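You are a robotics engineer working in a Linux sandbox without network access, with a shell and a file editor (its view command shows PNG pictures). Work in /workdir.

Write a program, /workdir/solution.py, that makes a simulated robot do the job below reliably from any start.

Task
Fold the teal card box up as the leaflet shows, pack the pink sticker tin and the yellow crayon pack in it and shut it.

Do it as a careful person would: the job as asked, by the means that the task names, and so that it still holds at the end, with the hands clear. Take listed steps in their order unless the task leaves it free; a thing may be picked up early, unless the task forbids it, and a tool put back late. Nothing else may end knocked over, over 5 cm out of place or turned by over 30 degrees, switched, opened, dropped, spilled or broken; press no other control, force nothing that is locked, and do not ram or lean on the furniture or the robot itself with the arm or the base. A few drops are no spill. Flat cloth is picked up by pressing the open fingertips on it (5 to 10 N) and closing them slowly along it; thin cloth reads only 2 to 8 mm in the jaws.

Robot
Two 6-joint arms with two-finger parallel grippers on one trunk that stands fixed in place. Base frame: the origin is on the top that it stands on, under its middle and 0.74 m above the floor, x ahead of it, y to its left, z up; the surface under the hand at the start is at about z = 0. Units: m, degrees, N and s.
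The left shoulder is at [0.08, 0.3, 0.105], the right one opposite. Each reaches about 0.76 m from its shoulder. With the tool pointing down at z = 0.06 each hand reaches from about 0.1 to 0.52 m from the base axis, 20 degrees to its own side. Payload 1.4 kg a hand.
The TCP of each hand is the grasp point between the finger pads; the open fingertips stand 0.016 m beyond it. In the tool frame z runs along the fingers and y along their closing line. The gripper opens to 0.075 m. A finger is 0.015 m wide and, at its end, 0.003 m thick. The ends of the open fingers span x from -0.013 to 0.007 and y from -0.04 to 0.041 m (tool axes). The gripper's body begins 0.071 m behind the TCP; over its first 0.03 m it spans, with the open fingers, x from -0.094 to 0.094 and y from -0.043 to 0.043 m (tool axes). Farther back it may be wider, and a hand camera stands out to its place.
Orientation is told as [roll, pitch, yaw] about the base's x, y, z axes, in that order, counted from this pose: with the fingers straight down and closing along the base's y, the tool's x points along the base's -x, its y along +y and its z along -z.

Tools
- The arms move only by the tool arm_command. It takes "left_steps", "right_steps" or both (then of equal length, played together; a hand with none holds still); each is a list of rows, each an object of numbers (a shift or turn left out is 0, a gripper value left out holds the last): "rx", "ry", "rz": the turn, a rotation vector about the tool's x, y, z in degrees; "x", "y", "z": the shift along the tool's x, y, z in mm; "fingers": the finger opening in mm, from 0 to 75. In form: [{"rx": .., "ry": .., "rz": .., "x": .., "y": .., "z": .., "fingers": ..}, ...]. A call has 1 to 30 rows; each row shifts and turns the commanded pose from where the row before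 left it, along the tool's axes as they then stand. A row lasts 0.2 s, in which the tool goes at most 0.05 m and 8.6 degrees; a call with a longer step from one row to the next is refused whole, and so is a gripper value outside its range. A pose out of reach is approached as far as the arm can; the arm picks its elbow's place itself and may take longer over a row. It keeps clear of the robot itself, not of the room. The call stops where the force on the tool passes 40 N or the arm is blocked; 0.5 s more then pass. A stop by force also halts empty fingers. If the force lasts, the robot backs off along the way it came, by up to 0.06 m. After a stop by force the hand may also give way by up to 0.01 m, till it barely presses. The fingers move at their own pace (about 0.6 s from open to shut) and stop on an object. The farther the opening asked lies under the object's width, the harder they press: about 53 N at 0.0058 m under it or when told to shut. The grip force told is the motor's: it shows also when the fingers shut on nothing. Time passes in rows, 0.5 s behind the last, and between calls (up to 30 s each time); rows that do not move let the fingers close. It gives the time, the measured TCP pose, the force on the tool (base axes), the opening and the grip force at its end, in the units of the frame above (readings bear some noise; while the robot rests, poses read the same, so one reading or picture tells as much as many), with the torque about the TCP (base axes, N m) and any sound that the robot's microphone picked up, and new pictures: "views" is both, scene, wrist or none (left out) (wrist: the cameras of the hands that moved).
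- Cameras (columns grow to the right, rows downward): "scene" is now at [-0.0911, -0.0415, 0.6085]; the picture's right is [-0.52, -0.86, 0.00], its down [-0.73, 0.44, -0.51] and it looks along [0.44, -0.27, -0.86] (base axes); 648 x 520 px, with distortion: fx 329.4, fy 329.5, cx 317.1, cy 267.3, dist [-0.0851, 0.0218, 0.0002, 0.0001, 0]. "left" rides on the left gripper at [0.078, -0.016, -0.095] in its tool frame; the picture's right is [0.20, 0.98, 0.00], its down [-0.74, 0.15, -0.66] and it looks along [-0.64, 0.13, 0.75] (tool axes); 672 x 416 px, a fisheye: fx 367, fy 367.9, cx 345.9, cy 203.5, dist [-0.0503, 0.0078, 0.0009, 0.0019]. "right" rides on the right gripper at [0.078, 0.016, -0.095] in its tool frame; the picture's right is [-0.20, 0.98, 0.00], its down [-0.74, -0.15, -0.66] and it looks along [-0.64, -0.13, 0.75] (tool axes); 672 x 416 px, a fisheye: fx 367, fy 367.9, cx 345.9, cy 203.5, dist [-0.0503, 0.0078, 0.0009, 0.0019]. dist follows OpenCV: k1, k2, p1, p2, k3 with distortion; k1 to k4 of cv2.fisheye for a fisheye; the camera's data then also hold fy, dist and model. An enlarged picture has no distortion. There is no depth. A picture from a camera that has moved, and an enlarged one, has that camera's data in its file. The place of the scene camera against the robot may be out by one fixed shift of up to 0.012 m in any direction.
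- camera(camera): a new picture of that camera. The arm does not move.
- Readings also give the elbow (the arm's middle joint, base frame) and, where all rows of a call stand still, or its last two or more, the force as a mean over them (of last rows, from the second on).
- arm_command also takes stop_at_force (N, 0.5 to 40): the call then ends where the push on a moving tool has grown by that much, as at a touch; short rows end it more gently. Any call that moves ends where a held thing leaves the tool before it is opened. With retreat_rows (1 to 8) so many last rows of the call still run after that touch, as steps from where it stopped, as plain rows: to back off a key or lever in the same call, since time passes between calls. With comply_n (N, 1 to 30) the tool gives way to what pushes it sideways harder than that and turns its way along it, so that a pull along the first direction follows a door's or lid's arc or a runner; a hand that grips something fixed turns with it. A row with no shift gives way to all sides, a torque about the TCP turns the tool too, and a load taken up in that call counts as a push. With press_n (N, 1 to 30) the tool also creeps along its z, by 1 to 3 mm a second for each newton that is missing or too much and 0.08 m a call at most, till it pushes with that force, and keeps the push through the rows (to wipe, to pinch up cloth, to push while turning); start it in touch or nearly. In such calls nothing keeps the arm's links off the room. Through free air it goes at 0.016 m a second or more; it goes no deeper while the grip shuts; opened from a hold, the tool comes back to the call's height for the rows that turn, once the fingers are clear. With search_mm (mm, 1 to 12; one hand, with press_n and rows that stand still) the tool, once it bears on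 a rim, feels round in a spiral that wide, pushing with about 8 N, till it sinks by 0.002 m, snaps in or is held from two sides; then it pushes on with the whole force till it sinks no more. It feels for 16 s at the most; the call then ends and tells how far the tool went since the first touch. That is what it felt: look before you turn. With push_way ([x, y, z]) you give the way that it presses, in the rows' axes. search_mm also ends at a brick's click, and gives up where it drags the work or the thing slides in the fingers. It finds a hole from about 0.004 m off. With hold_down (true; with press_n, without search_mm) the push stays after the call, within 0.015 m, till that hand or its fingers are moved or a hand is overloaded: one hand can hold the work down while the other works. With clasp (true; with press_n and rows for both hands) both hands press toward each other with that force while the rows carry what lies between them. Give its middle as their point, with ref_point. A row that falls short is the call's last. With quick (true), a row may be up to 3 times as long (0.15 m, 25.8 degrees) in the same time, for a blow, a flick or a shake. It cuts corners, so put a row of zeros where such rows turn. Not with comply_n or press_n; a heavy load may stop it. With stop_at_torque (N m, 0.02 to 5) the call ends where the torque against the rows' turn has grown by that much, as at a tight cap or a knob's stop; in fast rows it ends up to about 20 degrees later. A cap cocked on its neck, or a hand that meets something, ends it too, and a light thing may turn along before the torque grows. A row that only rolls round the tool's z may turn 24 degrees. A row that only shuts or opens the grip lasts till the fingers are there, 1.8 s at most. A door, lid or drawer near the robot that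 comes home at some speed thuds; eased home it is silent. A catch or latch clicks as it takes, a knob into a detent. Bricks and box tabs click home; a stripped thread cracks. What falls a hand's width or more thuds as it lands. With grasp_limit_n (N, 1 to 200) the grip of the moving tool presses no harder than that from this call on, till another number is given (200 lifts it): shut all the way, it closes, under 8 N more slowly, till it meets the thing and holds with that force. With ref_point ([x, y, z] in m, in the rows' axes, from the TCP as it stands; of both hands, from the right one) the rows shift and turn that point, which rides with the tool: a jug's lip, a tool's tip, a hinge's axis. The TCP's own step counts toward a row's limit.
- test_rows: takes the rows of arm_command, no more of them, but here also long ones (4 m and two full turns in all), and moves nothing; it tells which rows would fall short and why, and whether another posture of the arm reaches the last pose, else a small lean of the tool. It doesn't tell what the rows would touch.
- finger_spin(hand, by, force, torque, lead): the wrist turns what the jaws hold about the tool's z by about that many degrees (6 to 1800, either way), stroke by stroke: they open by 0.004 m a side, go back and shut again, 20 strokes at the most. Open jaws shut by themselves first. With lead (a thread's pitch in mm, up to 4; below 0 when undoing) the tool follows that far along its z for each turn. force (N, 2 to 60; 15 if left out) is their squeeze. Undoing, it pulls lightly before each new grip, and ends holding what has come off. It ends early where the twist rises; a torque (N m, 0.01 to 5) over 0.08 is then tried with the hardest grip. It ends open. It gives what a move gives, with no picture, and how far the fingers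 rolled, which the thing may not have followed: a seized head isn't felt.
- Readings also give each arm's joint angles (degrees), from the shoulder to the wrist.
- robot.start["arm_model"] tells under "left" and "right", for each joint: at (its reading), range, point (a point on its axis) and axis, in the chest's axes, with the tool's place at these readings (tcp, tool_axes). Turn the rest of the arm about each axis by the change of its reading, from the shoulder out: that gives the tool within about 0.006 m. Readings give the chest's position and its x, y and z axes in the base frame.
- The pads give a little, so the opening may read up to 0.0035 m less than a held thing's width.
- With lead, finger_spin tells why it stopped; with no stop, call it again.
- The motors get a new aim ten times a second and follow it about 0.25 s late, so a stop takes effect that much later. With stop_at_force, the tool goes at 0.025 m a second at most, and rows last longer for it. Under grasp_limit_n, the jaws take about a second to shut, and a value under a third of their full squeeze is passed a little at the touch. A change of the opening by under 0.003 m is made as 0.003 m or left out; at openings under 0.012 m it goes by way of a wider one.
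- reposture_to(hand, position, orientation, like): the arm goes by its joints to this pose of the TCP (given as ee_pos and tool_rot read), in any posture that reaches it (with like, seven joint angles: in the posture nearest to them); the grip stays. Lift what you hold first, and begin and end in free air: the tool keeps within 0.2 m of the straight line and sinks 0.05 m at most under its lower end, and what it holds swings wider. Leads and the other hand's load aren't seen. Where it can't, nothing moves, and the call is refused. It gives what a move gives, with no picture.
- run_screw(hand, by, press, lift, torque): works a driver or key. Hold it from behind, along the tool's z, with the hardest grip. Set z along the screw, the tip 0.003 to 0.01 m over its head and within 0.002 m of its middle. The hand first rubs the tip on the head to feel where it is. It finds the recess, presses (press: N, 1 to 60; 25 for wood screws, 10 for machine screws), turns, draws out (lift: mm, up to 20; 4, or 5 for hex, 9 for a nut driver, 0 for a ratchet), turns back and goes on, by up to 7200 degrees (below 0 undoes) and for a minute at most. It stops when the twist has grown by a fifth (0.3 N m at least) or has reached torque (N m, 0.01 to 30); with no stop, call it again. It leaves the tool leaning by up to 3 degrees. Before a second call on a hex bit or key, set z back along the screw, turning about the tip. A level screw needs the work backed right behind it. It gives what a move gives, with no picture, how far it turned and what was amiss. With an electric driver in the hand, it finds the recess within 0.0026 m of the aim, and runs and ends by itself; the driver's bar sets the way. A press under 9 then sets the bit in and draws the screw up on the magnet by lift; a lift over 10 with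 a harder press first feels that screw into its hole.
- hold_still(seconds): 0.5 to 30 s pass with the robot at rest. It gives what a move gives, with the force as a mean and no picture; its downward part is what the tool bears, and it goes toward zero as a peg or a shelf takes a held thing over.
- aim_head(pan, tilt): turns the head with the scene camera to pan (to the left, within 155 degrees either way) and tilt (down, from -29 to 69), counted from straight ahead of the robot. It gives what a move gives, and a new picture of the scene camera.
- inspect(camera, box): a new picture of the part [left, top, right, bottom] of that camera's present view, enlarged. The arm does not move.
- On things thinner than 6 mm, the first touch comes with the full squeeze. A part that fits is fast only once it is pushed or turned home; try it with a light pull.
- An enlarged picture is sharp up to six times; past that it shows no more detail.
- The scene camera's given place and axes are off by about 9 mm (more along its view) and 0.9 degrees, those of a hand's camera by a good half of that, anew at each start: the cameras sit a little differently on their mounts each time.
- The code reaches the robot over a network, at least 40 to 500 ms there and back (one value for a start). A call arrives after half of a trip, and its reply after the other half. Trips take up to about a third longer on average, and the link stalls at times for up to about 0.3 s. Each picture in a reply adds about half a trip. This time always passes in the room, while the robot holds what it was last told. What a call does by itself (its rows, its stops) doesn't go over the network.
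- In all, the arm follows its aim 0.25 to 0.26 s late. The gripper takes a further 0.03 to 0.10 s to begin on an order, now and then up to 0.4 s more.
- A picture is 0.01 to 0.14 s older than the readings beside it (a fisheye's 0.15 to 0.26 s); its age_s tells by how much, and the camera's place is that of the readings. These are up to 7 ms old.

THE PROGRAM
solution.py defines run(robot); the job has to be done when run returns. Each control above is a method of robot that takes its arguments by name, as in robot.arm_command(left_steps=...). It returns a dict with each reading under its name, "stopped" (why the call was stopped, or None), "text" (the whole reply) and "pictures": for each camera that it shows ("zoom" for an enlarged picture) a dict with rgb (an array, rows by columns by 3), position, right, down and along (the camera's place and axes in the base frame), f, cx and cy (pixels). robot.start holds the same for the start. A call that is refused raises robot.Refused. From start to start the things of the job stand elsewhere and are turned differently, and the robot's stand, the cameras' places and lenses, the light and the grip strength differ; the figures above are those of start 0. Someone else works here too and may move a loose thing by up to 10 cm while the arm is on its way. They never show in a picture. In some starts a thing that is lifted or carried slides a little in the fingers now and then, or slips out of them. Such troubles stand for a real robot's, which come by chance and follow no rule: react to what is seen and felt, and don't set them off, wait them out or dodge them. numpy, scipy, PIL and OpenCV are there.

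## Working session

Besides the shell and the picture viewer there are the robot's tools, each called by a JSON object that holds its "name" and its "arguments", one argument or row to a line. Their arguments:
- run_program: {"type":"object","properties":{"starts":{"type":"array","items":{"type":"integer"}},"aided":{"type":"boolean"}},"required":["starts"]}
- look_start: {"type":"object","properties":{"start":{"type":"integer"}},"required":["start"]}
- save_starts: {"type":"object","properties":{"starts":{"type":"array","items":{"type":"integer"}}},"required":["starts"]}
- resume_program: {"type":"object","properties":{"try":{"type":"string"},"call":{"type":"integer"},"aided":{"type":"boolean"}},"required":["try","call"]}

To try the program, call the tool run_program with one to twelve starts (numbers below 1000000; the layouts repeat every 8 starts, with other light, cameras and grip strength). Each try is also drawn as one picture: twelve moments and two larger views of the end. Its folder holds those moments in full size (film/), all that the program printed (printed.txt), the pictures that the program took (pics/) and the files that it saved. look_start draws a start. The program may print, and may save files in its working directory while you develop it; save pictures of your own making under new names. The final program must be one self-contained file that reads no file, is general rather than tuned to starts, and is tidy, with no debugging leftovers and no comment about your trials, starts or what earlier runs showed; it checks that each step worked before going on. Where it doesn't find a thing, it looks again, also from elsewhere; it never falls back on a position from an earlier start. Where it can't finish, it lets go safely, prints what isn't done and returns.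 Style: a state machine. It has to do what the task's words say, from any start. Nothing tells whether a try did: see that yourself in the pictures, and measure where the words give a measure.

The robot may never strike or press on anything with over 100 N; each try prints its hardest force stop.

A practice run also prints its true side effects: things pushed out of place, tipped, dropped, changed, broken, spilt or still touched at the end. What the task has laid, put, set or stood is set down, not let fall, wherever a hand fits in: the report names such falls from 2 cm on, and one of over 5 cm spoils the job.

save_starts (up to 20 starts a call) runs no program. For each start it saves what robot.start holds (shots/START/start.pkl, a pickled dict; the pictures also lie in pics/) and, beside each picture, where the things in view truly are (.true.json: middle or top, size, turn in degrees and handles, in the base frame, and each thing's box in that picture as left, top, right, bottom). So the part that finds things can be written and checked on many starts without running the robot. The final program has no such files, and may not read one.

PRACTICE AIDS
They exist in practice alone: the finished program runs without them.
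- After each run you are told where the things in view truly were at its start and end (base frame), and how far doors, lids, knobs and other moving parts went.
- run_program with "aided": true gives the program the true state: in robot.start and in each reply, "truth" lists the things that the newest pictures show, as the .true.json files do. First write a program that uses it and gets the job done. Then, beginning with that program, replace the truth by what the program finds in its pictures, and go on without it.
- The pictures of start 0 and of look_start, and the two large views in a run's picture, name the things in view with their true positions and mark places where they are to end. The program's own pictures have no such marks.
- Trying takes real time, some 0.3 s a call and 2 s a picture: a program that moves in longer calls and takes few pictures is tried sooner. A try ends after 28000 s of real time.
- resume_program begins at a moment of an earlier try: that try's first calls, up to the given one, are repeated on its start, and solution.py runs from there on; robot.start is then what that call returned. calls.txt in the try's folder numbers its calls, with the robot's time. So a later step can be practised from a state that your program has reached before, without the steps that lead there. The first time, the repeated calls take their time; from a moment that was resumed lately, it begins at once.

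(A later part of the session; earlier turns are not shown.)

```bash
cd /workdir; sed -n 330,650p src/e_strokes.py
```

```text
    return box.blocks(set(PANELS) - set(names))


class LiftLid(Stroke):
    """Lead the lid up by a wing, which pivots between the pads, until a hand has room behind it."""
    FAR, THEN = 72.0, ((62, 12), (52, 22), (42, 33), (32, 43), (22, 53), (22, 42), (22, 32), (21, 24))

    def __init__(self, box):
        self.stages = lid_stages(box, self.FAR, 6) + [box.changed(HOME, dict(zip(HINGES, bent))) for bent in self.THEN]
        ways = [(abs(way[1] - 85) * 0.03 + (40 - way[2]) * 0.08 + way[3] * 0.2, [self.pose(*way, i) for i in (*range(0, 26, 5), 28)], way)
                for way in itertools.product((1, -1), (70, 85, 105), (0, 10, 20, 30, 40), (0, 8, 16), FLIPS)]
        spots = [(u, v, cost) for u in (-55, 0, 55) for v, cost in ((-35, 2), (0, 0), (30, 0))]
        super().__init__(box, ways, 10.0, family("back wall"), [Press(spots)], self.stages[20].folds,
                         [only(stage, (*HINGES, "lid flap")) for stage in self.stages[::5]])

    def pose(self, side, along, lean, out, flip, i):
        """The hand comes to lean toward the front as the lid rises. It may lean out from the lid, but leaves the wing upright."""
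        pivot = carry(self.stages[i].frames()["lid"], [side * 88.5, along, 36])
        lean, out = np.interp(i, [0, 20, 25, 28], [0, lean, lean, lean - 21]), np.interp(i, [0, 20, 25, 28], [0, out, out, -5])
        return fingertip(shift(*pivot) @ spin("x", lean) @ spin("y", side * out) @ shift(z=-10) @ spin("z", 90), flip)

    def do(self, job, arm, settings, holds):
        path = [job.box.place @ self.pose(*settings, i) for i in range(len(self.stages))]
        arm.travel(path[0] @ shift(z=-45), job.room(), 36)
        self.holds[0].take(job, arm.other(), holds[0])
        job.register(arm)
        arm.move([path[0] @ shift(z=-40), path[0]])
        arm.stay(6, 0, grasp_limit_n=12)
        show(arm, "gripped")
        if arm.gap() > 8:
            raise Hitch("the wing is not between the pads")
        arm.move(path[1:21])
        show(arm, "up")
        arm.move(path[21:26])
        show(arm, "bent")
        arm.move(path[26:])
        show(arm, "back")
        arm.stay(2, 30, grasp_limit_n=200)
        arm.back_off(45)


class PushLid(Stroke):
    """Push the lid from behind until the back wall stands, while the other hand holds the box.

    The more the lid's own crease is bent already, the nearer to it the hand pushes.
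    """

    def __init__(self, box):
        self.stages = lid_stages(box, 90 + max(38, box.folds["lid"] + 6), 35)
        along = np.interp(box.folds["lid"], [27, 50], [110, 30])
        ways = [(abs(way[0]) * 0.02 + abs(way[1] - along) * 0.05 + abs(way[3]) * 0.06 + abs(way[2] - 60) * 0.02, self.key_poses_of(*way), way)
                for way in itertools.product((-45, 0, 45), along + np.array([-14, 0, 14]), (45, 60, 75, 88), (-45, -25, -12, 0, 12, 25, 45), FLIPS)]
        super().__init__(box, ways, 0.0, family("back wall"), [Brace()], self.stages[-1].folds,
                         [only(stage, family("back wall")) for stage in self.stages[::5]])

    def key_poses_of(self, *way):
        return [self.pose(*way, i, 3) for i in range(0, 21, 5)]

    def pose(self, x, along, lean, tilt, flip, i, off=0.0):
        stage = self.stages[i]
        lean = np.interp(stage.folds["back wall"] + stage.folds["lid"], [70, 136], [lean, 46])
        tip = carry(stage.frames()["lid"], [x, along, -CARD / 2 - 3 - off])
        return fingertip(shift(*tip) @ spin("x", -lean) @ spin("y", tilt), flip)

    def push(self, job, arm, settings, holds):
        arm.travel(job.box.place @ self.pose(*settings, 0, 22), job.room(), 0)
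        self.holds[0].take(job, arm.other(), holds[0])
        job.box = job.box.changed(shift(*(arm.other().pose() - holds[0])[:2, 3]) @ job.box.place)
        arm.move([job.box.place @ self.pose(*settings, i) for i in range(21)])
        show(arm, "pushed")

    def do(self, job, arm, settings, holds):
        self.push(job, arm, settings, holds)
        arm.move([job.box.place @ self.pose(*settings, i, off) for i, off in zip(range(18, -1, -3), (0, 0, 2, 5, 10, 16, 22))])


class TuckFlap(PushLid):
    """Push the lid over until its wings have entered. The other hand takes it over and bends the flap with its lower
    finger while the first backs the box, lays its upper finger on the lid, and leads the flap in behind the front wall.
    The first hand then presses the lid home."""
    BACK, DEPTH, PRESSED = (0, 86, 44), 29.0, 90.0
    # The lid's and the flap's angles.
    BENDING, ENTERING = ((57, 78), (59, 94), (62, 106), (65, 112)), ((66, 112), (71, 112), (75, 111), (76, 110))

    def __init__(self, box, deeper):
        self.over, self.deeper = max(54.0, box.folds["lid"] + 6), deeper
        super().__init__(box)
        self.holds[0].moves = np.array([HOME, shift(0, -45, 25)])
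        self.holds += [Poke([self.on_flap(self.over, box.folds["lid flap"], 14), self.on_flap(*self.ENTERING[-1]) - 8 * UP])]

    def shape(self, lid, flap=90):
        return self.stages[-1].changed(folds={"lid": lid, "lid flap": flap}).frames()

    def on_flap(self, lid, flap, off=0.0):
        return carry(self.shape(lid, flap)["lid flap"], [0, self.DEPTH, -CARD / 2 - off])

    def astride(self, pose, lid, flap, off=0.0, closed=False):
        """The pose, so turned, and the opening that put the lower finger on the flap and the upper one over or on the lid."""
        point, closing, cover = self.on_flap(lid, flap, off), pose[:3, 1] * np.sign(pose[2, 1]), self.shape(lid)["lid"]
        gap = min(1 - (carry(inverse(cover), point)[2] + CARD / 2) / (closing @ cover[:3, 2]), Poke.gap) if closed else Poke.gap
        return shift(*point + closing * gap / 2 - carry(pose, [0, 0, TIP])) @ pose, gap

    def key_poses_of(self, *way):
        return super().key_poses_of(*way) + [self.on_lid(way, way[1], self.over), self.backing(way), self.on_lid(way, self.PRESSED, 85)]

    def on_lid(self, way, along, angle, off=0.0):
        return fingertip(shift(*carry(self.shape(angle)["lid"], [way[0], along, -CARD / 2 - 3 - off])) @ spin("x", -46) @ spin("y", way[3]), way[4])

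    def backing(self, way, behind=0.0, above=0.0):
        return fingertip(shift(*self.BACK) @ shift(0, behind, above) @ spin("x", -55) @ spin("y", np.clip(way[3], -25, 25)), way[4])

    def do(self, job, arm, way, holds):
        other, poke, flap = arm.other(), inverse(job.box.place) @ holds[1], self.box.folds["lid flap"]
        self.push(job, arm, way, holds)
        place, back = job.box.place, job.box.place[:3, 1]
        self.holds[0].leave(other)
        job.box = self.stages[-1].changed(place, {"lid": self.over})
        other.move([shift(*-45 * back) @ other.aim()])
        arm.move([place @ self.on_lid(way, way[1], self.over)], step=8)
        show(arm, "over")
        other.travel(place @ self.astride(poke, self.over, flap, 22)[0], job.room(), Poke.gap)
        other.move([place @ self.astride(poke, self.over + 2, flap + 4)[0]], step=8)
        show(other, "taken")
        arm.move(place @ np.array([self.on_lid(way, way[1], self.over, 18), self.backing(way, 16, 40), self.backing(way, 16), self.backing(way, -8)]), step=15)
        show(arm, "backing")
        for stations in self.BENDING, self.ENTERING:
            bias = np.zeros(3)
            for lid, flap in stations:
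                pose, gap = self.astride(poke, max(lid, self.over + 2), flap, closed=stations is self.ENTERING)
                given = (arm.pose() - place @ self.backing(way))[:3, 3] @ back
                goal = shift(*(given + self.deeper) * back) @ place @ pose
                other.move([shift(*bias) @ goal], gap, step=6)
                bias = np.clip(bias + (goal - other.pose())[:3, 3], -8, 8)
                show(other, "poke %d %d given %.1f" % (lid, flap, given))
        place = shift(*given * back) @ place
        arm.move(place @ np.array([self.backing(way, 16), self.backing(way, 16, 50), *(self.on_lid(way, self.PRESSED, 76, off) for off in (20, -3))]), step=15)
        show(arm, "on lid")
        other.move([shift(*6 * UP - 3 * back) @ goal] * 2 + [shift(*28 * UP - 35 * back) @ goal], gap + 14, step=10)
        show(other, "left")
        arm.move([place @ self.on_lid(way, self.PRESSED, 91, -3)], step=6)
        show(arm, "home")
        arm.move(place @ np.array([self.on_lid(way, self.PRESSED, 91, 15), self.pose(*way, 0, 22)]), step=12)


class PressLid(Stroke):
    """Press the lid down near its front edge until it is level, and leave toward the front, where it can't spring against the hand."""

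    def __init__(self, box, deeper):
        spot = carry(box.changed(HOME).frames()["lid"], [0, 132, -CARD / 2])
        level = np.array([0, -49, 60 - deeper])
        self.path = [shift(*way - level) for way in (spot + 25 * UP, spot, level, level + 22 * UP, (0, -105, 100))]
        super().__init__(box, [(cost, self.path @ pose, pose)
                               for cost, pose in holds_at([(x, level[1], abs(x) * 0.05) for x in (-30, 0, 30)], level[2])],
                         0.0, tuple(PANELS))

    def do(self, job, arm, pose, holds):
        path = list(job.box.place @ self.path @ pose)
        arm.travel(path[0], job.room(), 0)
        arm.move(path[1:3], step=6)
        show(arm, "down")
        arm.move(path[3:], step=12)


def grips_across():
    """Ways to take a flat thing across its width, in its own frame."""
    return [(abs(tilt) * 0.15, fingertip(shift(z=0.16 * abs(tilt)) @ spin("y", tilt), flip))
            for tilt in (0, -12, 12, -24, 24, -36, 36) for flip in FLIPS]


def hover(job, arm, name, pose, gap):
    """Go to a pose over a thing, given in its frame, and make sure that it is still there; gives its place."""
    known = job.items[name]
    arm.travel(known @ pose, job.room(), gap)
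    seen = find_item(job.eyes.wrist(arm), name, job.table)
    P("   item", seen and (unplanar(seen[0]), seen[1]), unplanar(known), TRUTH[name]["centre"], TRUTH[name]["yaw"])
    if seen is None or seen[1] > 6 * CLEARLY:
        raise Hitch(f"the {name} is not under the hand")
    lying = job.items[name] = max((seen[0], seen[0] @ spin("z", 180)), key=lambda place: place[:2, 0] @ known[:2, 0])
    if np.linalg.norm((lying - known)[:2, 3]) > (25 if seen[1] < CLEARLY else 16) or abs(unplanar(inverse(known) @ lying)[2]) > 15:
        raise Hitch(f"the {name} has been moved")
    return lying


def drag(arm, start, way, force):
    """Press the shut fingertips on something that lies flat, and slide it; the hand trails its command."""
    arm.move([shift(z=4) @ start])
    arm.stay(6, press_n=force)
    arm.move([shift(*(way + 11 * unit(way))) @ arm.aim()], step=8, press_n=force)
    arm.move([shift(*(25 * UP - 11 * unit(way))) @ arm.aim()], step=8)


class Slide(Stroke):
    """Slide a thing over the table, and stop short of the end of the hand's reach."""
    SPOTS = ((0, 0, 0), (0, 14, 2), (0, -14, 2), (28, 0, 3), (-28, 0, 3))

    def __init__(self, box, name, lying, way):
        self.name, self.way = name, way
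        stations = np.array([shift(*way * part + 14 * UP) @ lying for part in (0, 0.25, 0.5, 1, 1 + 20 / np.linalg.norm(way))])
        holds = holds_at(self.SPOTS, ITEMS[name][2], slants=(*SLANTS, (42, 0, 4), (-14, 0, 3), (-30, 0, 4)))
        super().__init__(box, [(cost, stations @ pose, pose) for cost, pose in holds], 0.0, ())

    def key_poses(self, place):
        return self.poses

    def do(self, job, arm, pose, holds):
        lying = hover(job, arm, self.name, shift(z=55) @ pose, WIDE)
        arm.move([shift(z=height) @ lying @ pose for height in (55, 50, 45, 40)], 0)
        drag(arm, lying @ pose, self.way, 4)
        job.items[self.name] = shift(*self.way) @ lying


class Pack(Stroke):
    """Take a thing across its width and set it down on the box's floor."""
    GRIP = 25

    def __init__(self, box, name, lying, goals):
        self.name, self.lying = name, lying
        super().__init__(box, [(cost + extra, [shift(z=height) @ end @ grip for height in (75, 3)], (grip, end))
                               for cost, grip in grips_across() for extra, goal in goals for end in (goal, goal @ spin("z", 180))],
                         64.0, SIDES)

    def key_poses(self, place):
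        taken = np.array([[shift(z=height) @ self.lying @ grip for height in (65, 20)] for grip, _ in self.settings])
        return np.concatenate([taken, place @ self.poses], 1)

    def do(self, job, arm, settings, holds):
        grip, end = settings
        lying = self.take(job, arm, grip)
        try:
            self.bring(job, arm, shift(z=85) @ job.box.place @ end @ grip)
            job.register(arm, needed=False)
        except Hitch:
            if self.is_held(arm):
                self.bring(job, arm, shift(z=75) @ lying @ grip)
                self.set_down(job, arm, lying, grip)
            raise
        self.set_down(job, arm, job.box.place @ end, grip)

    def take(self, job, arm, grip):
        lying = hover(job, arm, self.name, shift(z=65) @ grip, WIDE)
        arm.move([shift(z=height) @ lying @ grip for height in (35, 35, 8)])
        arm.stay(5, press_n=3)
        show(arm, "down", lying)
        if (arm.pose() - lying @ grip)[2, 3] > 9:
            raise Hitch(f"the fingers are not beside the {self.name}")
        arm.play([shift(z=4) @ arm.aim()] * 7, 0, grasp_limit_n=self.GRIP)
        show(arm, "gripped", lying)
        self.check_grip(arm)
        arm.loaded = True
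        del job.items[self.name]
        arm.rise(70)
        return lying

    def bring(self, job, arm, pose):
        """Carry the thing to the pose, with as wide a margin for it as there is."""
        self.check_grip(arm)
        for margin in (25, 15, 5):
            with contextlib.suppress(NoWay):
                arm.travel(pose, Room([(frame, half + margin) for frame, half in job.room().blocks], job.rig.offsets))
                return self.check_grip(arm)
        raise NoWay(f"no clear way for the {self.name}")

    def set_down(self, job, arm, place, grip):
        arm.move([shift(z=height) @ place @ grip for height in (75, 75, 14)])
        arm.stay(7, press_n=3)
        show(arm, "set")
        arm.play([shift(z=2) @ arm.aim()] * 2, ITEMS[self.name][1] + 11, grasp_limit_n=200)
        job.items[self.name], arm.loaded = place, False
        arm.rise(80)

    def is_held(self, arm):
        return abs(arm.gap() - ITEMS[self.name][1]) < 8

    def check_grip(self, arm):
        if not self.is_held(arm):
            raise Hitch(f"the {self.name} is not in the hand")


def glide(start, goal, count):
    """Places of the box on the way from start to goal, both included."""
    x, y, _ = unplanar(start)
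    change = np.r_[goal[:2, 3] - start[:2, 3], unplanar(inverse(start) @ goal)[2]]
    return [planar(*(np.r_[x, y, unplanar(start)[2]] + part * change)) for part in np.linspace(0, 1, count)]


class Drag(Stroke):
    """Slide the flat card with fingertips pressed on its base."""

    def __init__(self, box, goal):
        self.goal = goal
        moves = inverse(box.place) @ np.array(glide(box.place, goal, 3))
        super().__init__(box, [(cost, moves @ pose, pose) for cost, pose in holds_at([(0, 0, 0), (0, 55, 0), (55, 0, 1), (55, 55, 1), (0, -50, 1)])],
                         0.0, ())

    def do(self, job, arm, pose, holds):
        start = job.box.place @ pose
        arm.travel(shift(z=30) @ start, job.room(), 0)
        drag(arm, start, (self.goal - job.box.place)[:3, 3], 6)


class Carry(Stroke):
    """Slide and turn the box, held by a wall that stands."""

    def __init__(self, box, goal):
        self.goal = goal
        moves = inverse(box.place) @ np.array(glide(box.place, goal, 5))
        super().__init__(box, [(cost, [shift(z=35) @ grip, *(moves @ grip), shift(z=35) @ moves[-1] @ grip], grip)
                               for cost, grip in grips_on(box, box.standing())], 36.0, tuple(PANELS),
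                         swept=[only(box.changed(HOME), family("back wall"))] * 2)

    def do(self, job, arm, grip, holds):
        grip_wall(job, arm, job.box.place @ grip, self.gap)
        arm.move([shift(z=1.5) @ place @ grip for place in glide(job.box.place, self.goal, 7)], step=12, turn=4)
        arm.move([shift(*(arm.aim() - arm.pose())[:2, 3]) @ arm.aim()])
        arm.stay(2, self.gap, grasp_limit_n=200)
        arm.back_off(45)
```

```bash
cd /workdir; cat src/a_geom.py
```

```text
import collections
import contextlib
import functools
import itertools
import math
import re

import cv2
import numpy as np
from scipy import optimize
from scipy.spatial import ConvexHull, cKDTree
from scipy.spatial.transform import Rotation

HANDS = ("left", "right")
OTHER = {"left": "right", "right": "left"}
CHANCE = np.random.default_rng(0)


# ---------------------------------------------------------------- frames (4 x 4, mm, degrees)

def shift(x=0.0, y=0.0, z=0.0):
    frame = np.eye(4)
    frame[:3, 3] = x, y, z
    return frame


def spin(axis, angle):
    i, j = {"x": (1, 2), "y": (2, 0), "z": (0, 1)}[axis]
    c, s = math.cos(math.radians(angle)), math.sin(math.radians(angle))
    frame = np.eye(4)
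    frame[i, i], frame[i, j], frame[j, i], frame[j, j] = c, -s, s, c
    return frame


def twist(vector):
    """Frame from a rotation vector and a shift."""
    frame = shift(*vector[3:6])
    frame[:3, :3] = cv2.Rodrigues(np.radians(vector[:3]))[0]
    return frame


def untwist(frame):
    return np.r_[Rotation.from_matrix(frame[:3, :3]).as_rotvec(degrees=True), frame[:3, 3]]


def inverse(frame):
    out = np.eye(4)
    out[:3, :3] = frame[:3, :3].T
    out[:3, 3] = -out[:3, :3] @ frame[:3, 3]
    return out


def carry(frame, points):
    return np.asarray(points, float) @ frame[:3, :3].T + frame[:3, 3]


def planar(x, y, yaw):
    return shift(x, y) @ spin("z", yaw)


def unplanar(frame):
    return np.array([frame[0, 3], frame[1, 3], math.degrees(math.atan2(frame[1, 0], frame[0, 0]))])


def between(a, b, step, turn):
    """Poses from a (left out) to b, at most step mm and turn degrees apart."""
    change = untwist(inverse(a) @ b)
    count = math.ceil(max(np.linalg.norm(change[3:]) / step, np.linalg.norm(change[:3]) / turn, 0.5) - 1e-6)
    return [a @ twist(change * (i + 1) / count) for i in range(count)]


def unit(vector):
    return vector / (np.linalg.norm(vector, axis=-1, keepdims=True) + 1e-12)


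def dot(a, b):
    return (a * b).sum(-1)


def cross(a, b):
    return a[..., [1, 2, 0]] * b[..., [2, 0, 1]] - a[..., [2, 0, 1]] * b[..., [1, 2, 0]]


# ---------------------------------------------------------------- the arms

FOOT = {"left": np.array([60.0, 300.0, 0.0]), "right": np.array([60.0, -300.0, 0.0])}
SHOULDER_OUT, SHOULDER_UP = 20.0, 105.0
UPPER_ARM, FOREARM, WRIST_LINK, ELBOW_BEND = 264.0, 252.2, 73.9, math.radians(13.76)
WRIST_IN_TOOL = np.array([-44.1, 0.0, -166.5])
JOINT_RANGE = np.array([[-148, 148], [-88, 118], [29, 164], [-88, 88], [-78, 78], [-118, 118]], float)
UP = np.array([0.0, 0.0, 1.0])
DOWN = np.diag([-1.0, 1.0, -1.0, 1.0])
TIP = 16.0
WIDE = 75.0


def arm_plane(azimuth):
    c, s = np.cos(azimuth), np.sin(azimuth)
    return np.stack([c, s, 0 * c], -1), np.stack([-s, c, 0 * c], -1)


def joints_for(hand, pose):
    """Joint angles for one tool pose or a stack of them."""
    x, z = pose[..., :3, 0], pose[..., :3, 2]
    wrist = pose[..., :3, 3] + pose[..., :3, :3] @ WRIST_IN_TOOL - FOOT[hand]
    azimuth = np.arctan2(wrist[..., 1], wrist[..., 0])
    out, side = arm_plane(azimuth)
    pitch = np.arctan2(dot(z, out), z[..., 2]) % (2 * np.pi)
    normal = out * np.cos(pitch)[..., None] - UP * np.sin(pitch)[..., None]
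    reach = dot(wrist, out) - SHOULDER_OUT - WRIST_LINK * np.sin(pitch)
    height = wrist[..., 2] - SHOULDER_UP - WRIST_LINK * np.cos(pitch)
    elbow = np.arccos(np.clip((reach ** 2 + height ** 2 - UPPER_ARM ** 2 - FOREARM ** 2) / (2 * UPPER_ARM * FOREARM), -1, 1))
    shoulder = np.arctan2(reach, height) - np.arctan2(FOREARM * np.sin(elbow), UPPER_ARM + FOREARM * np.cos(elbow))
    return np.degrees(np.stack([azimuth, shoulder, elbow + ELBOW_BEND, pitch - shoulder - elbow - ELBOW_BEND,
                                np.arcsin(np.clip(dot(z, side), -1, 1)),
                                np.arctan2(dot(x, cross(z, normal)), dot(x, normal))], -1))


def chain(hand, joints):
    """Tool pose, and for upper arm, forearm and wrist link the root, the direction and the inward normal."""
    q = np.radians(joints)[..., None]
    out, side = arm_plane(q[..., 0, 0])
    q2, q3, q4, q5, q6 = (q[..., i, :] for i in range(1, 6))
    root, links = FOOT[hand] + out * SHOULDER_OUT + UP * SHOULDER_UP, []
    for length, angle in (UPPER_ARM, q2), (FOREARM, q2 + q3 - ELBOW_BEND), (WRIST_LINK, q2 + q3 + q4):
        along, normal = out * np.sin(angle) + UP * np.cos(angle), out * np.cos(angle) - UP * np.sin(angle)
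        links.append(np.stack([root, along, normal], -2))
        root = root + length * along
    z = along * np.cos(q5) + side * np.sin(q5)
    x = normal * np.cos(q6) + cross(z, normal) * np.sin(q6)
    pose = np.zeros(z.shape[:-1] + (4, 4))
    pose[..., :3, :3] = np.stack([x, cross(z, x), z], -1)
    pose[..., :3, 3] = root - pose[..., :3, :3] @ WRIST_IN_TOOL
    pose[..., 3, 3] = 1.0
    return pose, links


def pose_at(hand, joints):
    return chain(hand, joints)[0]


def within_range(hand, joints):
    """These joint angles, or those within their ranges that bring the fingertips nearest to the same pose."""
    low, high = (JOINT_RANGE + [1.3, -1.3]).T
    if ((low <= joints) & (joints <= high)).all():
        return joints
    wanted = inverse(pose_at(hand, joints) @ shift(z=TIP))
    return optimize.least_squares(lambda angles: untwist(wanted @ pose_at(hand, angles) @ shift(z=TIP)) * [1.5, 1.5, 0.5, 1, 1, 1],
                                  np.clip(joints, low + 0.1, high - 0.1), bounds=(low, high), max_nfev=30).x


def joint_room(joints):
    return np.minimum(joints - JOINT_RANGE[:, 0], JOINT_RANGE[:, 1] - joints).min(-1)


# Balls that cover the robot, the radius last: x, y from the pad, z for a finger; x, y, z for the left hand; along and inward for a link.
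FINGER_BALLS = np.array([[0, 2, 11, 5], [-2, 3, 2, 7], [-6, 4, -9, 9], [-18, 5, -14, 8], [-6, 8, -27, 12], [-30, 8, -30, 12],
                         [-8, 13, -48, 15], [-35, 13, -50, 15], [-60, 13, -54, 13]], float)
HAND_BALLS = np.array([[x, y, -78, 17] for x in (-80, -44, -8) for y in (-30, 0, 30)]
                      + [[-44, 0, -105, 32], [-44, 0, -135, 32], [15, -5, -95, 12], [48, -10, -100, 12], [85, -17, -104, 22]], float)
LINK_BALLS = [np.array([[0, 0, 42], [55, 0, 42], [110, 0, 38], [165, 0, 38], [215, 0, 40], [264, 0, 48]], float),
              np.array([[40, -45, 40], [95, -40, 36], [150, -30, 34], [200, -18, 34], [252, 0, 38]], float),
              np.array([[37, -25, 36], [74, 0, 36], [74, -45, 34]], float)]
FINGER_COUNT = 2 * len(FINGER_BALLS)
HAND_COUNT = FINGER_COUNT + len(HAND_BALLS)
BALL_RADII = np.concatenate([FINGER_BALLS[:, 3], FINGER_BALLS[:, 3], HAND_BALLS[:, 3], *(link[:, 2] for link in LINK_BALLS)])


def hand_balls(poses, gap, camera_side):
    finger = FINGER_BALLS[:, :3] + [0, gap / 2, 0]
    local = np.vstack([finger, finger * [1, -1, 1], HAND_BALLS[:, :3] * np.where(HAND_BALLS[:, :1] > 0, [1, camera_side, 1], 1)])
    return local @ poses[..., :3, :3].swapaxes(-1, -2) + poses[..., None, :3, 3]


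def balls(hand, joints, gap):
    """Centres of the balls that cover an arm, for a stack of joint angles."""
    pose, links = chain(hand, joints)
    return np.concatenate([hand_balls(pose, gap, 1 if hand == "left" else -1)]
                          + [link[:, :1] + cover[:, :2] @ link[:, 1:] for link, cover in zip(links, LINK_BALLS)], 1)


def fingertip(frame, flip, offset=0.0):
    """Tool pose with the fingers along the frame's -z, closing along its y, their middle offset along y from its origin."""
    return frame @ shift(0, offset, TIP) @ spin("z", 0 if flip > 0 else 180) @ DOWN


# ---------------------------------------------------------------- the box

# Each panel has a frame on its crease: x along the crease, y out over the panel, z off its inner face.
# name: (parent, crease middle x, y, direction, outline)
def mirrored(half):
    return half + [(-x, y) for x, y in half[::-1]]


def ear(way):
    return [(way * x, y) for x, y in [(-25.6, 0), (-25.6, 60.4), (17.5, 60.4), (27.7, 40.5), (27.7, 0)]]


def wing(way):
    return [(way * x, y) for x, y in [(-71, 0), (-68.9, 9.5), (-61.9, 19.6), (-50.6, 29.7), (-34.8, 39.8), (-15.4, 49.4),
                                      (49.9, 49.4), (69.4, 0)]]


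SIDE = mirrored([(79.5, 0), (79.5, 58.2)])
PANELS = {
    "base": (None, 0, 0, 0, mirrored([(91.5, -81.5), (91.5, 81.5)])),
    "right side": ("base", 91.5, 0, -90, SIDE),
    "left side": ("base", -91.5, 0, 90, SIDE),
    "right front ear": ("right side", 77.9, 28.7, -90, ear(-1)),
    "right back ear": ("right side", -77.9, 28.7, 90, ear(1)),
    "left front ear": ("left side", -77.9, 28.7, 90, ear(1)),
    "left back ear": ("left side", 77.9, 28.7, -90, ear(-1)),
    "front wall": ("base", 0, -81.4, 180, mirrored([(93.3, 0), (93.3, 58)])),
    "wall top": ("front wall", 0, 58, 0, mirrored([(88.7, 0), (88.7, 6.8)])),
    "inner wall": ("wall top", 0, 6.8, 0, mirrored([(88.8, 0), (86, 56.5), (68, 56.5), (66.4, 59.5), (34.6, 59.5), (32.6, 56.5)])),
    "back wall": ("base", 0, 81.6, 0, mirrored([(92, 0), (92, 58.2)])),
    "lid": ("back wall", 0, 58.2, 0, mirrored([(87.9, 0), (87.9, 153.2)])),
    "right lid wing": ("lid", 87.9, 77, -90, wing(-1)),
    "left lid wing": ("lid", -87.9, 77, 90, wing(1)),
    "lid flap": ("lid", 0, 153.2, 0, mirrored([(82.5, 0), (70.8, 49.6)])),
}
SIDES = ("right side", "left side")
EARS = ("right back ear", "left back ear", "right front ear", "left front ear")
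FRONT = ("front wall", "wall top", "inner wall")
HINGES = ("back wall", "lid")
LID_PARTS = ("right lid wing", "left lid wing", "lid flap")
LID_SWING = [dict(zip(HINGES, angles)) for angles in ((0, 0), (20, 20), (37, 16), (45, 35), (51, 54), (70, 45), (88, 37), (88, 58), (88, 76), (89, 91))]
CARD = 3.0
HOME = np.eye(4)
CREASE = {name: shift(x, y) @ spin("z", way) for name, (_, x, y, way, _) in PANELS.items()}
OUTLINE = {name: np.array(panel[4], float) for name, panel in PANELS.items()}
EDGE = {name: outline[:, 1].max() for name, outline in OUTLINE.items()} | {"inner wall": 56.5}


class Box:
    """Where the box lies and how far each crease is folded."""

    def __init__(self, place, folds=None):
        self.place = place
        self.folds = dict.fromkeys(PANELS, 0.0) | (folds or {})

    def changed(self, place=None, folds=None):
        return Box(self.place if place is None else place, self.folds | (folds or {}))

    def frames(self):
        frames = {None: self.place @ shift(z=CARD / 2)}
        for name, panel in PANELS.items():
            frames[name] = frames[panel[0]] @ CREASE[name] @ spin("x", self.folds[name])
        del frames[None]
        return frames

    def crease(self, name):
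        """The panel's frame as it would be with its own crease flat."""
        return self.frames()[name] @ spin("x", -self.folds[name])

    def standing(self):
        return [wall for wall in SIDES if 65 < self.folds[wall] < 110]

    def edge_height(self, name):
        return carry(self.frames()[name], [0, EDGE[name], -CARD / 2])[2]

    def corners(self):
        return {name: carry(frame, np.c_[OUTLINE[name], np.zeros(len(OUTLINE[name]))]) for name, frame in self.frames().items()}

    def blocks(self, skip=(), flat_too=False):
        """The panels that stand up from the table, as (frame, half sizes)."""
        out, corners = [], self.corners()
        for name, frame in self.frames().items():
            if name not in skip and (flat_too or corners[name][:, 2].max() > 6):
                low, high = OUTLINE[name].min(0), OUTLINE[name].max(0)
                out.append((frame @ shift(*(low + high) / 2), np.r_[(high - low) / 2, CARD / 2]))
        return out


# ---------------------------------------------------------------- keeping clear

MAST_ROOM, MAST_LEAN = 48.0, 0.1
FOOT_PLATE = np.array([48.0, 112.0, 48.0])
IS_LINK = np.arange(len(BALL_RADII)) >= HAND_COUNT
GUARDED_RADII = BALL_RADII + np.r_[np.zeros(HAND_COUNT), 0, 0, 0, 0, 0, 10, 0, 0, 0, 0, 0, 0, 4, 18]
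ARM_ROOM = (GUARDED_RADII[:, None] + GUARDED_RADII + np.where(IS_LINK[:, None] | IS_LINK, 24.0, 10.0)).astype(np.float32)


def squares_apart(these, those):
    return np.maximum(dot(these, these)[..., None] + dot(those, those)[..., None, :] - 2 * these @ those.swapaxes(-1, -2), 0)


def arms_apart(mine, theirs):
    """Least distance between each of a stack of one arm's covers and one cover of the other arm."""
    return (np.sqrt(squares_apart(mine, theirs)) - ARM_ROOM).min((1, 2, 3))


class Room:
    """What an arm keeps clear of: blocks (frame, half sizes), the table, the robot's body and the other arm.

    barred: (hand, joint angles) that an arm has failed to get to.
    """

    def __init__(self, blocks, offsets, other=None, barred=()):
        self.blocks, self.offsets, self.other, self.barred = blocks, offsets, other, barred
        self.frames = np.array([inverse(frame)[:3] for frame, _ in blocks], np.float32).reshape(-1, 3, 4).transpose(1, 2, 0)
        self.halves = np.array([half for _, half in blocks], np.float32).reshape(-1, 3).T

    def including(self, blocks, other=None):
        return Room(self.blocks + blocks, self.offsets, other, self.barred)

    def reluctance(self, hand, joints):
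        """A cost for each list of joint angles that comes near barred ones."""
        return sum(np.maximum(10 - np.abs(joints - barred).max(-1).min(-1) / 4, 0) for whose, barred in self.barred if whose == hand)

    def distances(self, points):
        """From each point to each block."""
        flat = points.reshape(-1, 3).astype(np.float32)
        outside = [np.abs(flat @ row[:3] + row[3]) - half for row, half in zip(self.frames, self.halves)]
        distances = np.sqrt(sum(np.maximum(part, 0) ** 2 for part in outside)) + np.minimum(functools.reduce(np.maximum, outside), 0)
        return distances.reshape(*points.shape[:-1], len(self.blocks))

    def distance(self, points):
        return self.distances(points).min(-1, initial=np.inf)

    def covers(self, hand, joints, gap):
        """For each row of joint angles, the arm's balls as they lie and as the robot, which guards itself, reads them."""
        joints = np.atleast_2d(joints)
        return np.stack([balls(hand, joints, gap), balls(hand, joints - self.offsets[hand], gap)], 1)

    def joint_room(self, hand, joints):
        return np.minimum(joint_room(joints) + 1, joint_room(joints - self.offsets[hand]))

    def clearances(self, hand, joints, gap, touching=False):
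        """For each row of joint angles, the least distance from each thing; with touching, the fingers may meet the table."""
        covers = self.covers(hand, joints, gap)
        true, read = covers[:, 0], covers[:, 1]
        height = true[..., 2] + np.where(np.arange(len(BALL_RADII)) < FINGER_COUNT, 100.0 * touching, 0.0)
        body, grip = np.hypot(read[..., 0] + MAST_LEAN * read[..., 2], read[..., 1]) - MAST_ROOM, read[:, :HAND_COUNT]
        own = np.sqrt(squares_apart(read[:, HAND_COUNT:HAND_COUNT + 5], grip).min(1)) - 66
        feet = [np.linalg.norm(np.maximum(np.abs(grip - foot) - FOOT_PLATE, 0), axis=-1) for foot in FOOT.values()]
        body[:, :HAND_COUNT] = np.min([body[:, :HAND_COUNT], own, *feet], 0)
        return np.column_stack([(np.dstack([self.distances(true), height, body]) - BALL_RADII[:, None]).min(1), 4 * self.joint_room(hand, joints)]
                               + ([] if self.other is None else [arms_apart(covers, self.other)]))

    def clearance(self, hand, joints, gap, touching=False):
        return self.clearances(hand, joints, gap, touching).min(1)


def joint_line(a, b, step=2.5):
    return np.linspace(a, b, int(np.abs((b - a) * [1.3, 1.3, 1, 0.7, 0.7, 0.5]).max() / step) + 2)


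def find_way(room, hand, start, goal, gap, want):
    """Joint angles that lead from start to goal clear of the room, or None."""
    ends = np.array([start, goal])
    at_ends = np.minimum(room.clearances(hand, ends, gap) - 1.5, want)

    def free(a, b):
        line = joint_line(a, b)
        away = np.abs(line[:, None] - ends).max(-1)[..., None]
        return ((room.clearances(hand, line, gap) >= np.minimum(want, (at_ends + 0.6 * np.maximum(away - 2, 0)).min(1))).all()
                and np.abs(joints_for(hand, pose_at(hand, line)) - line).max() < 1)

    def shortened(way):
        out, i = [way[0]], 0
        while i < len(way) - 1:
            i = next((j for j in range(len(way) - 1, i + 1, -1) if free(way[i], way[j])), i + 1)
            out.append(way[i])
        return out

    if free(start, goal):
        return [start, goal]
    for rise in (40, 80, 140):
        lifted = np.clip(joints_for(hand, shift(z=rise) @ pose_at(hand, ends)), JOINT_RANGE[:, 0] + 7, JOINT_RANGE[:, 1] - 7)
        way = [start, *lifted, goal]
        if all(free(a, b) for a, b in zip(way, way[1:])):
            return shortened(way)
    sides = np.array([shift(*way) for way in itertools.product((-45, 0, 45), (-45, 0, 45), (0, 45))])
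    trees = [[[end]] + [[end, near] for near in joints_for(hand, sides @ pose_at(hand, end)) if free(end, near)] for end in ends]
    low = np.maximum(ends.min(0) - [35, 45, 45, 60, 50, 40], JOINT_RANGE[:, 0] + 4)
    high = np.minimum(ends.max(0) + [35, 15, 30, 30, 50, 40], JOINT_RANGE[:, 1] - 4)
    for turn in range(1200):
        mine, theirs = trees[turn % 2], trees[1 - turn % 2]
        target = CHANCE.uniform(low, high)
        branch = min(mine, key=lambda way: np.linalg.norm(way[-1] - target))
        target = branch[-1] + unit(target - branch[-1]) * CHANCE.uniform(8, 45)
        if free(branch[-1], target):
            mine.append(branch + [target])
            nearest = min(theirs, key=lambda way: np.linalg.norm(way[-1] - target))
            if free(target, nearest[-1]):
                way = mine[-1] + nearest[::-1]
                return shortened(way if turn % 2 == 0 else way[::-1])
    return None
```

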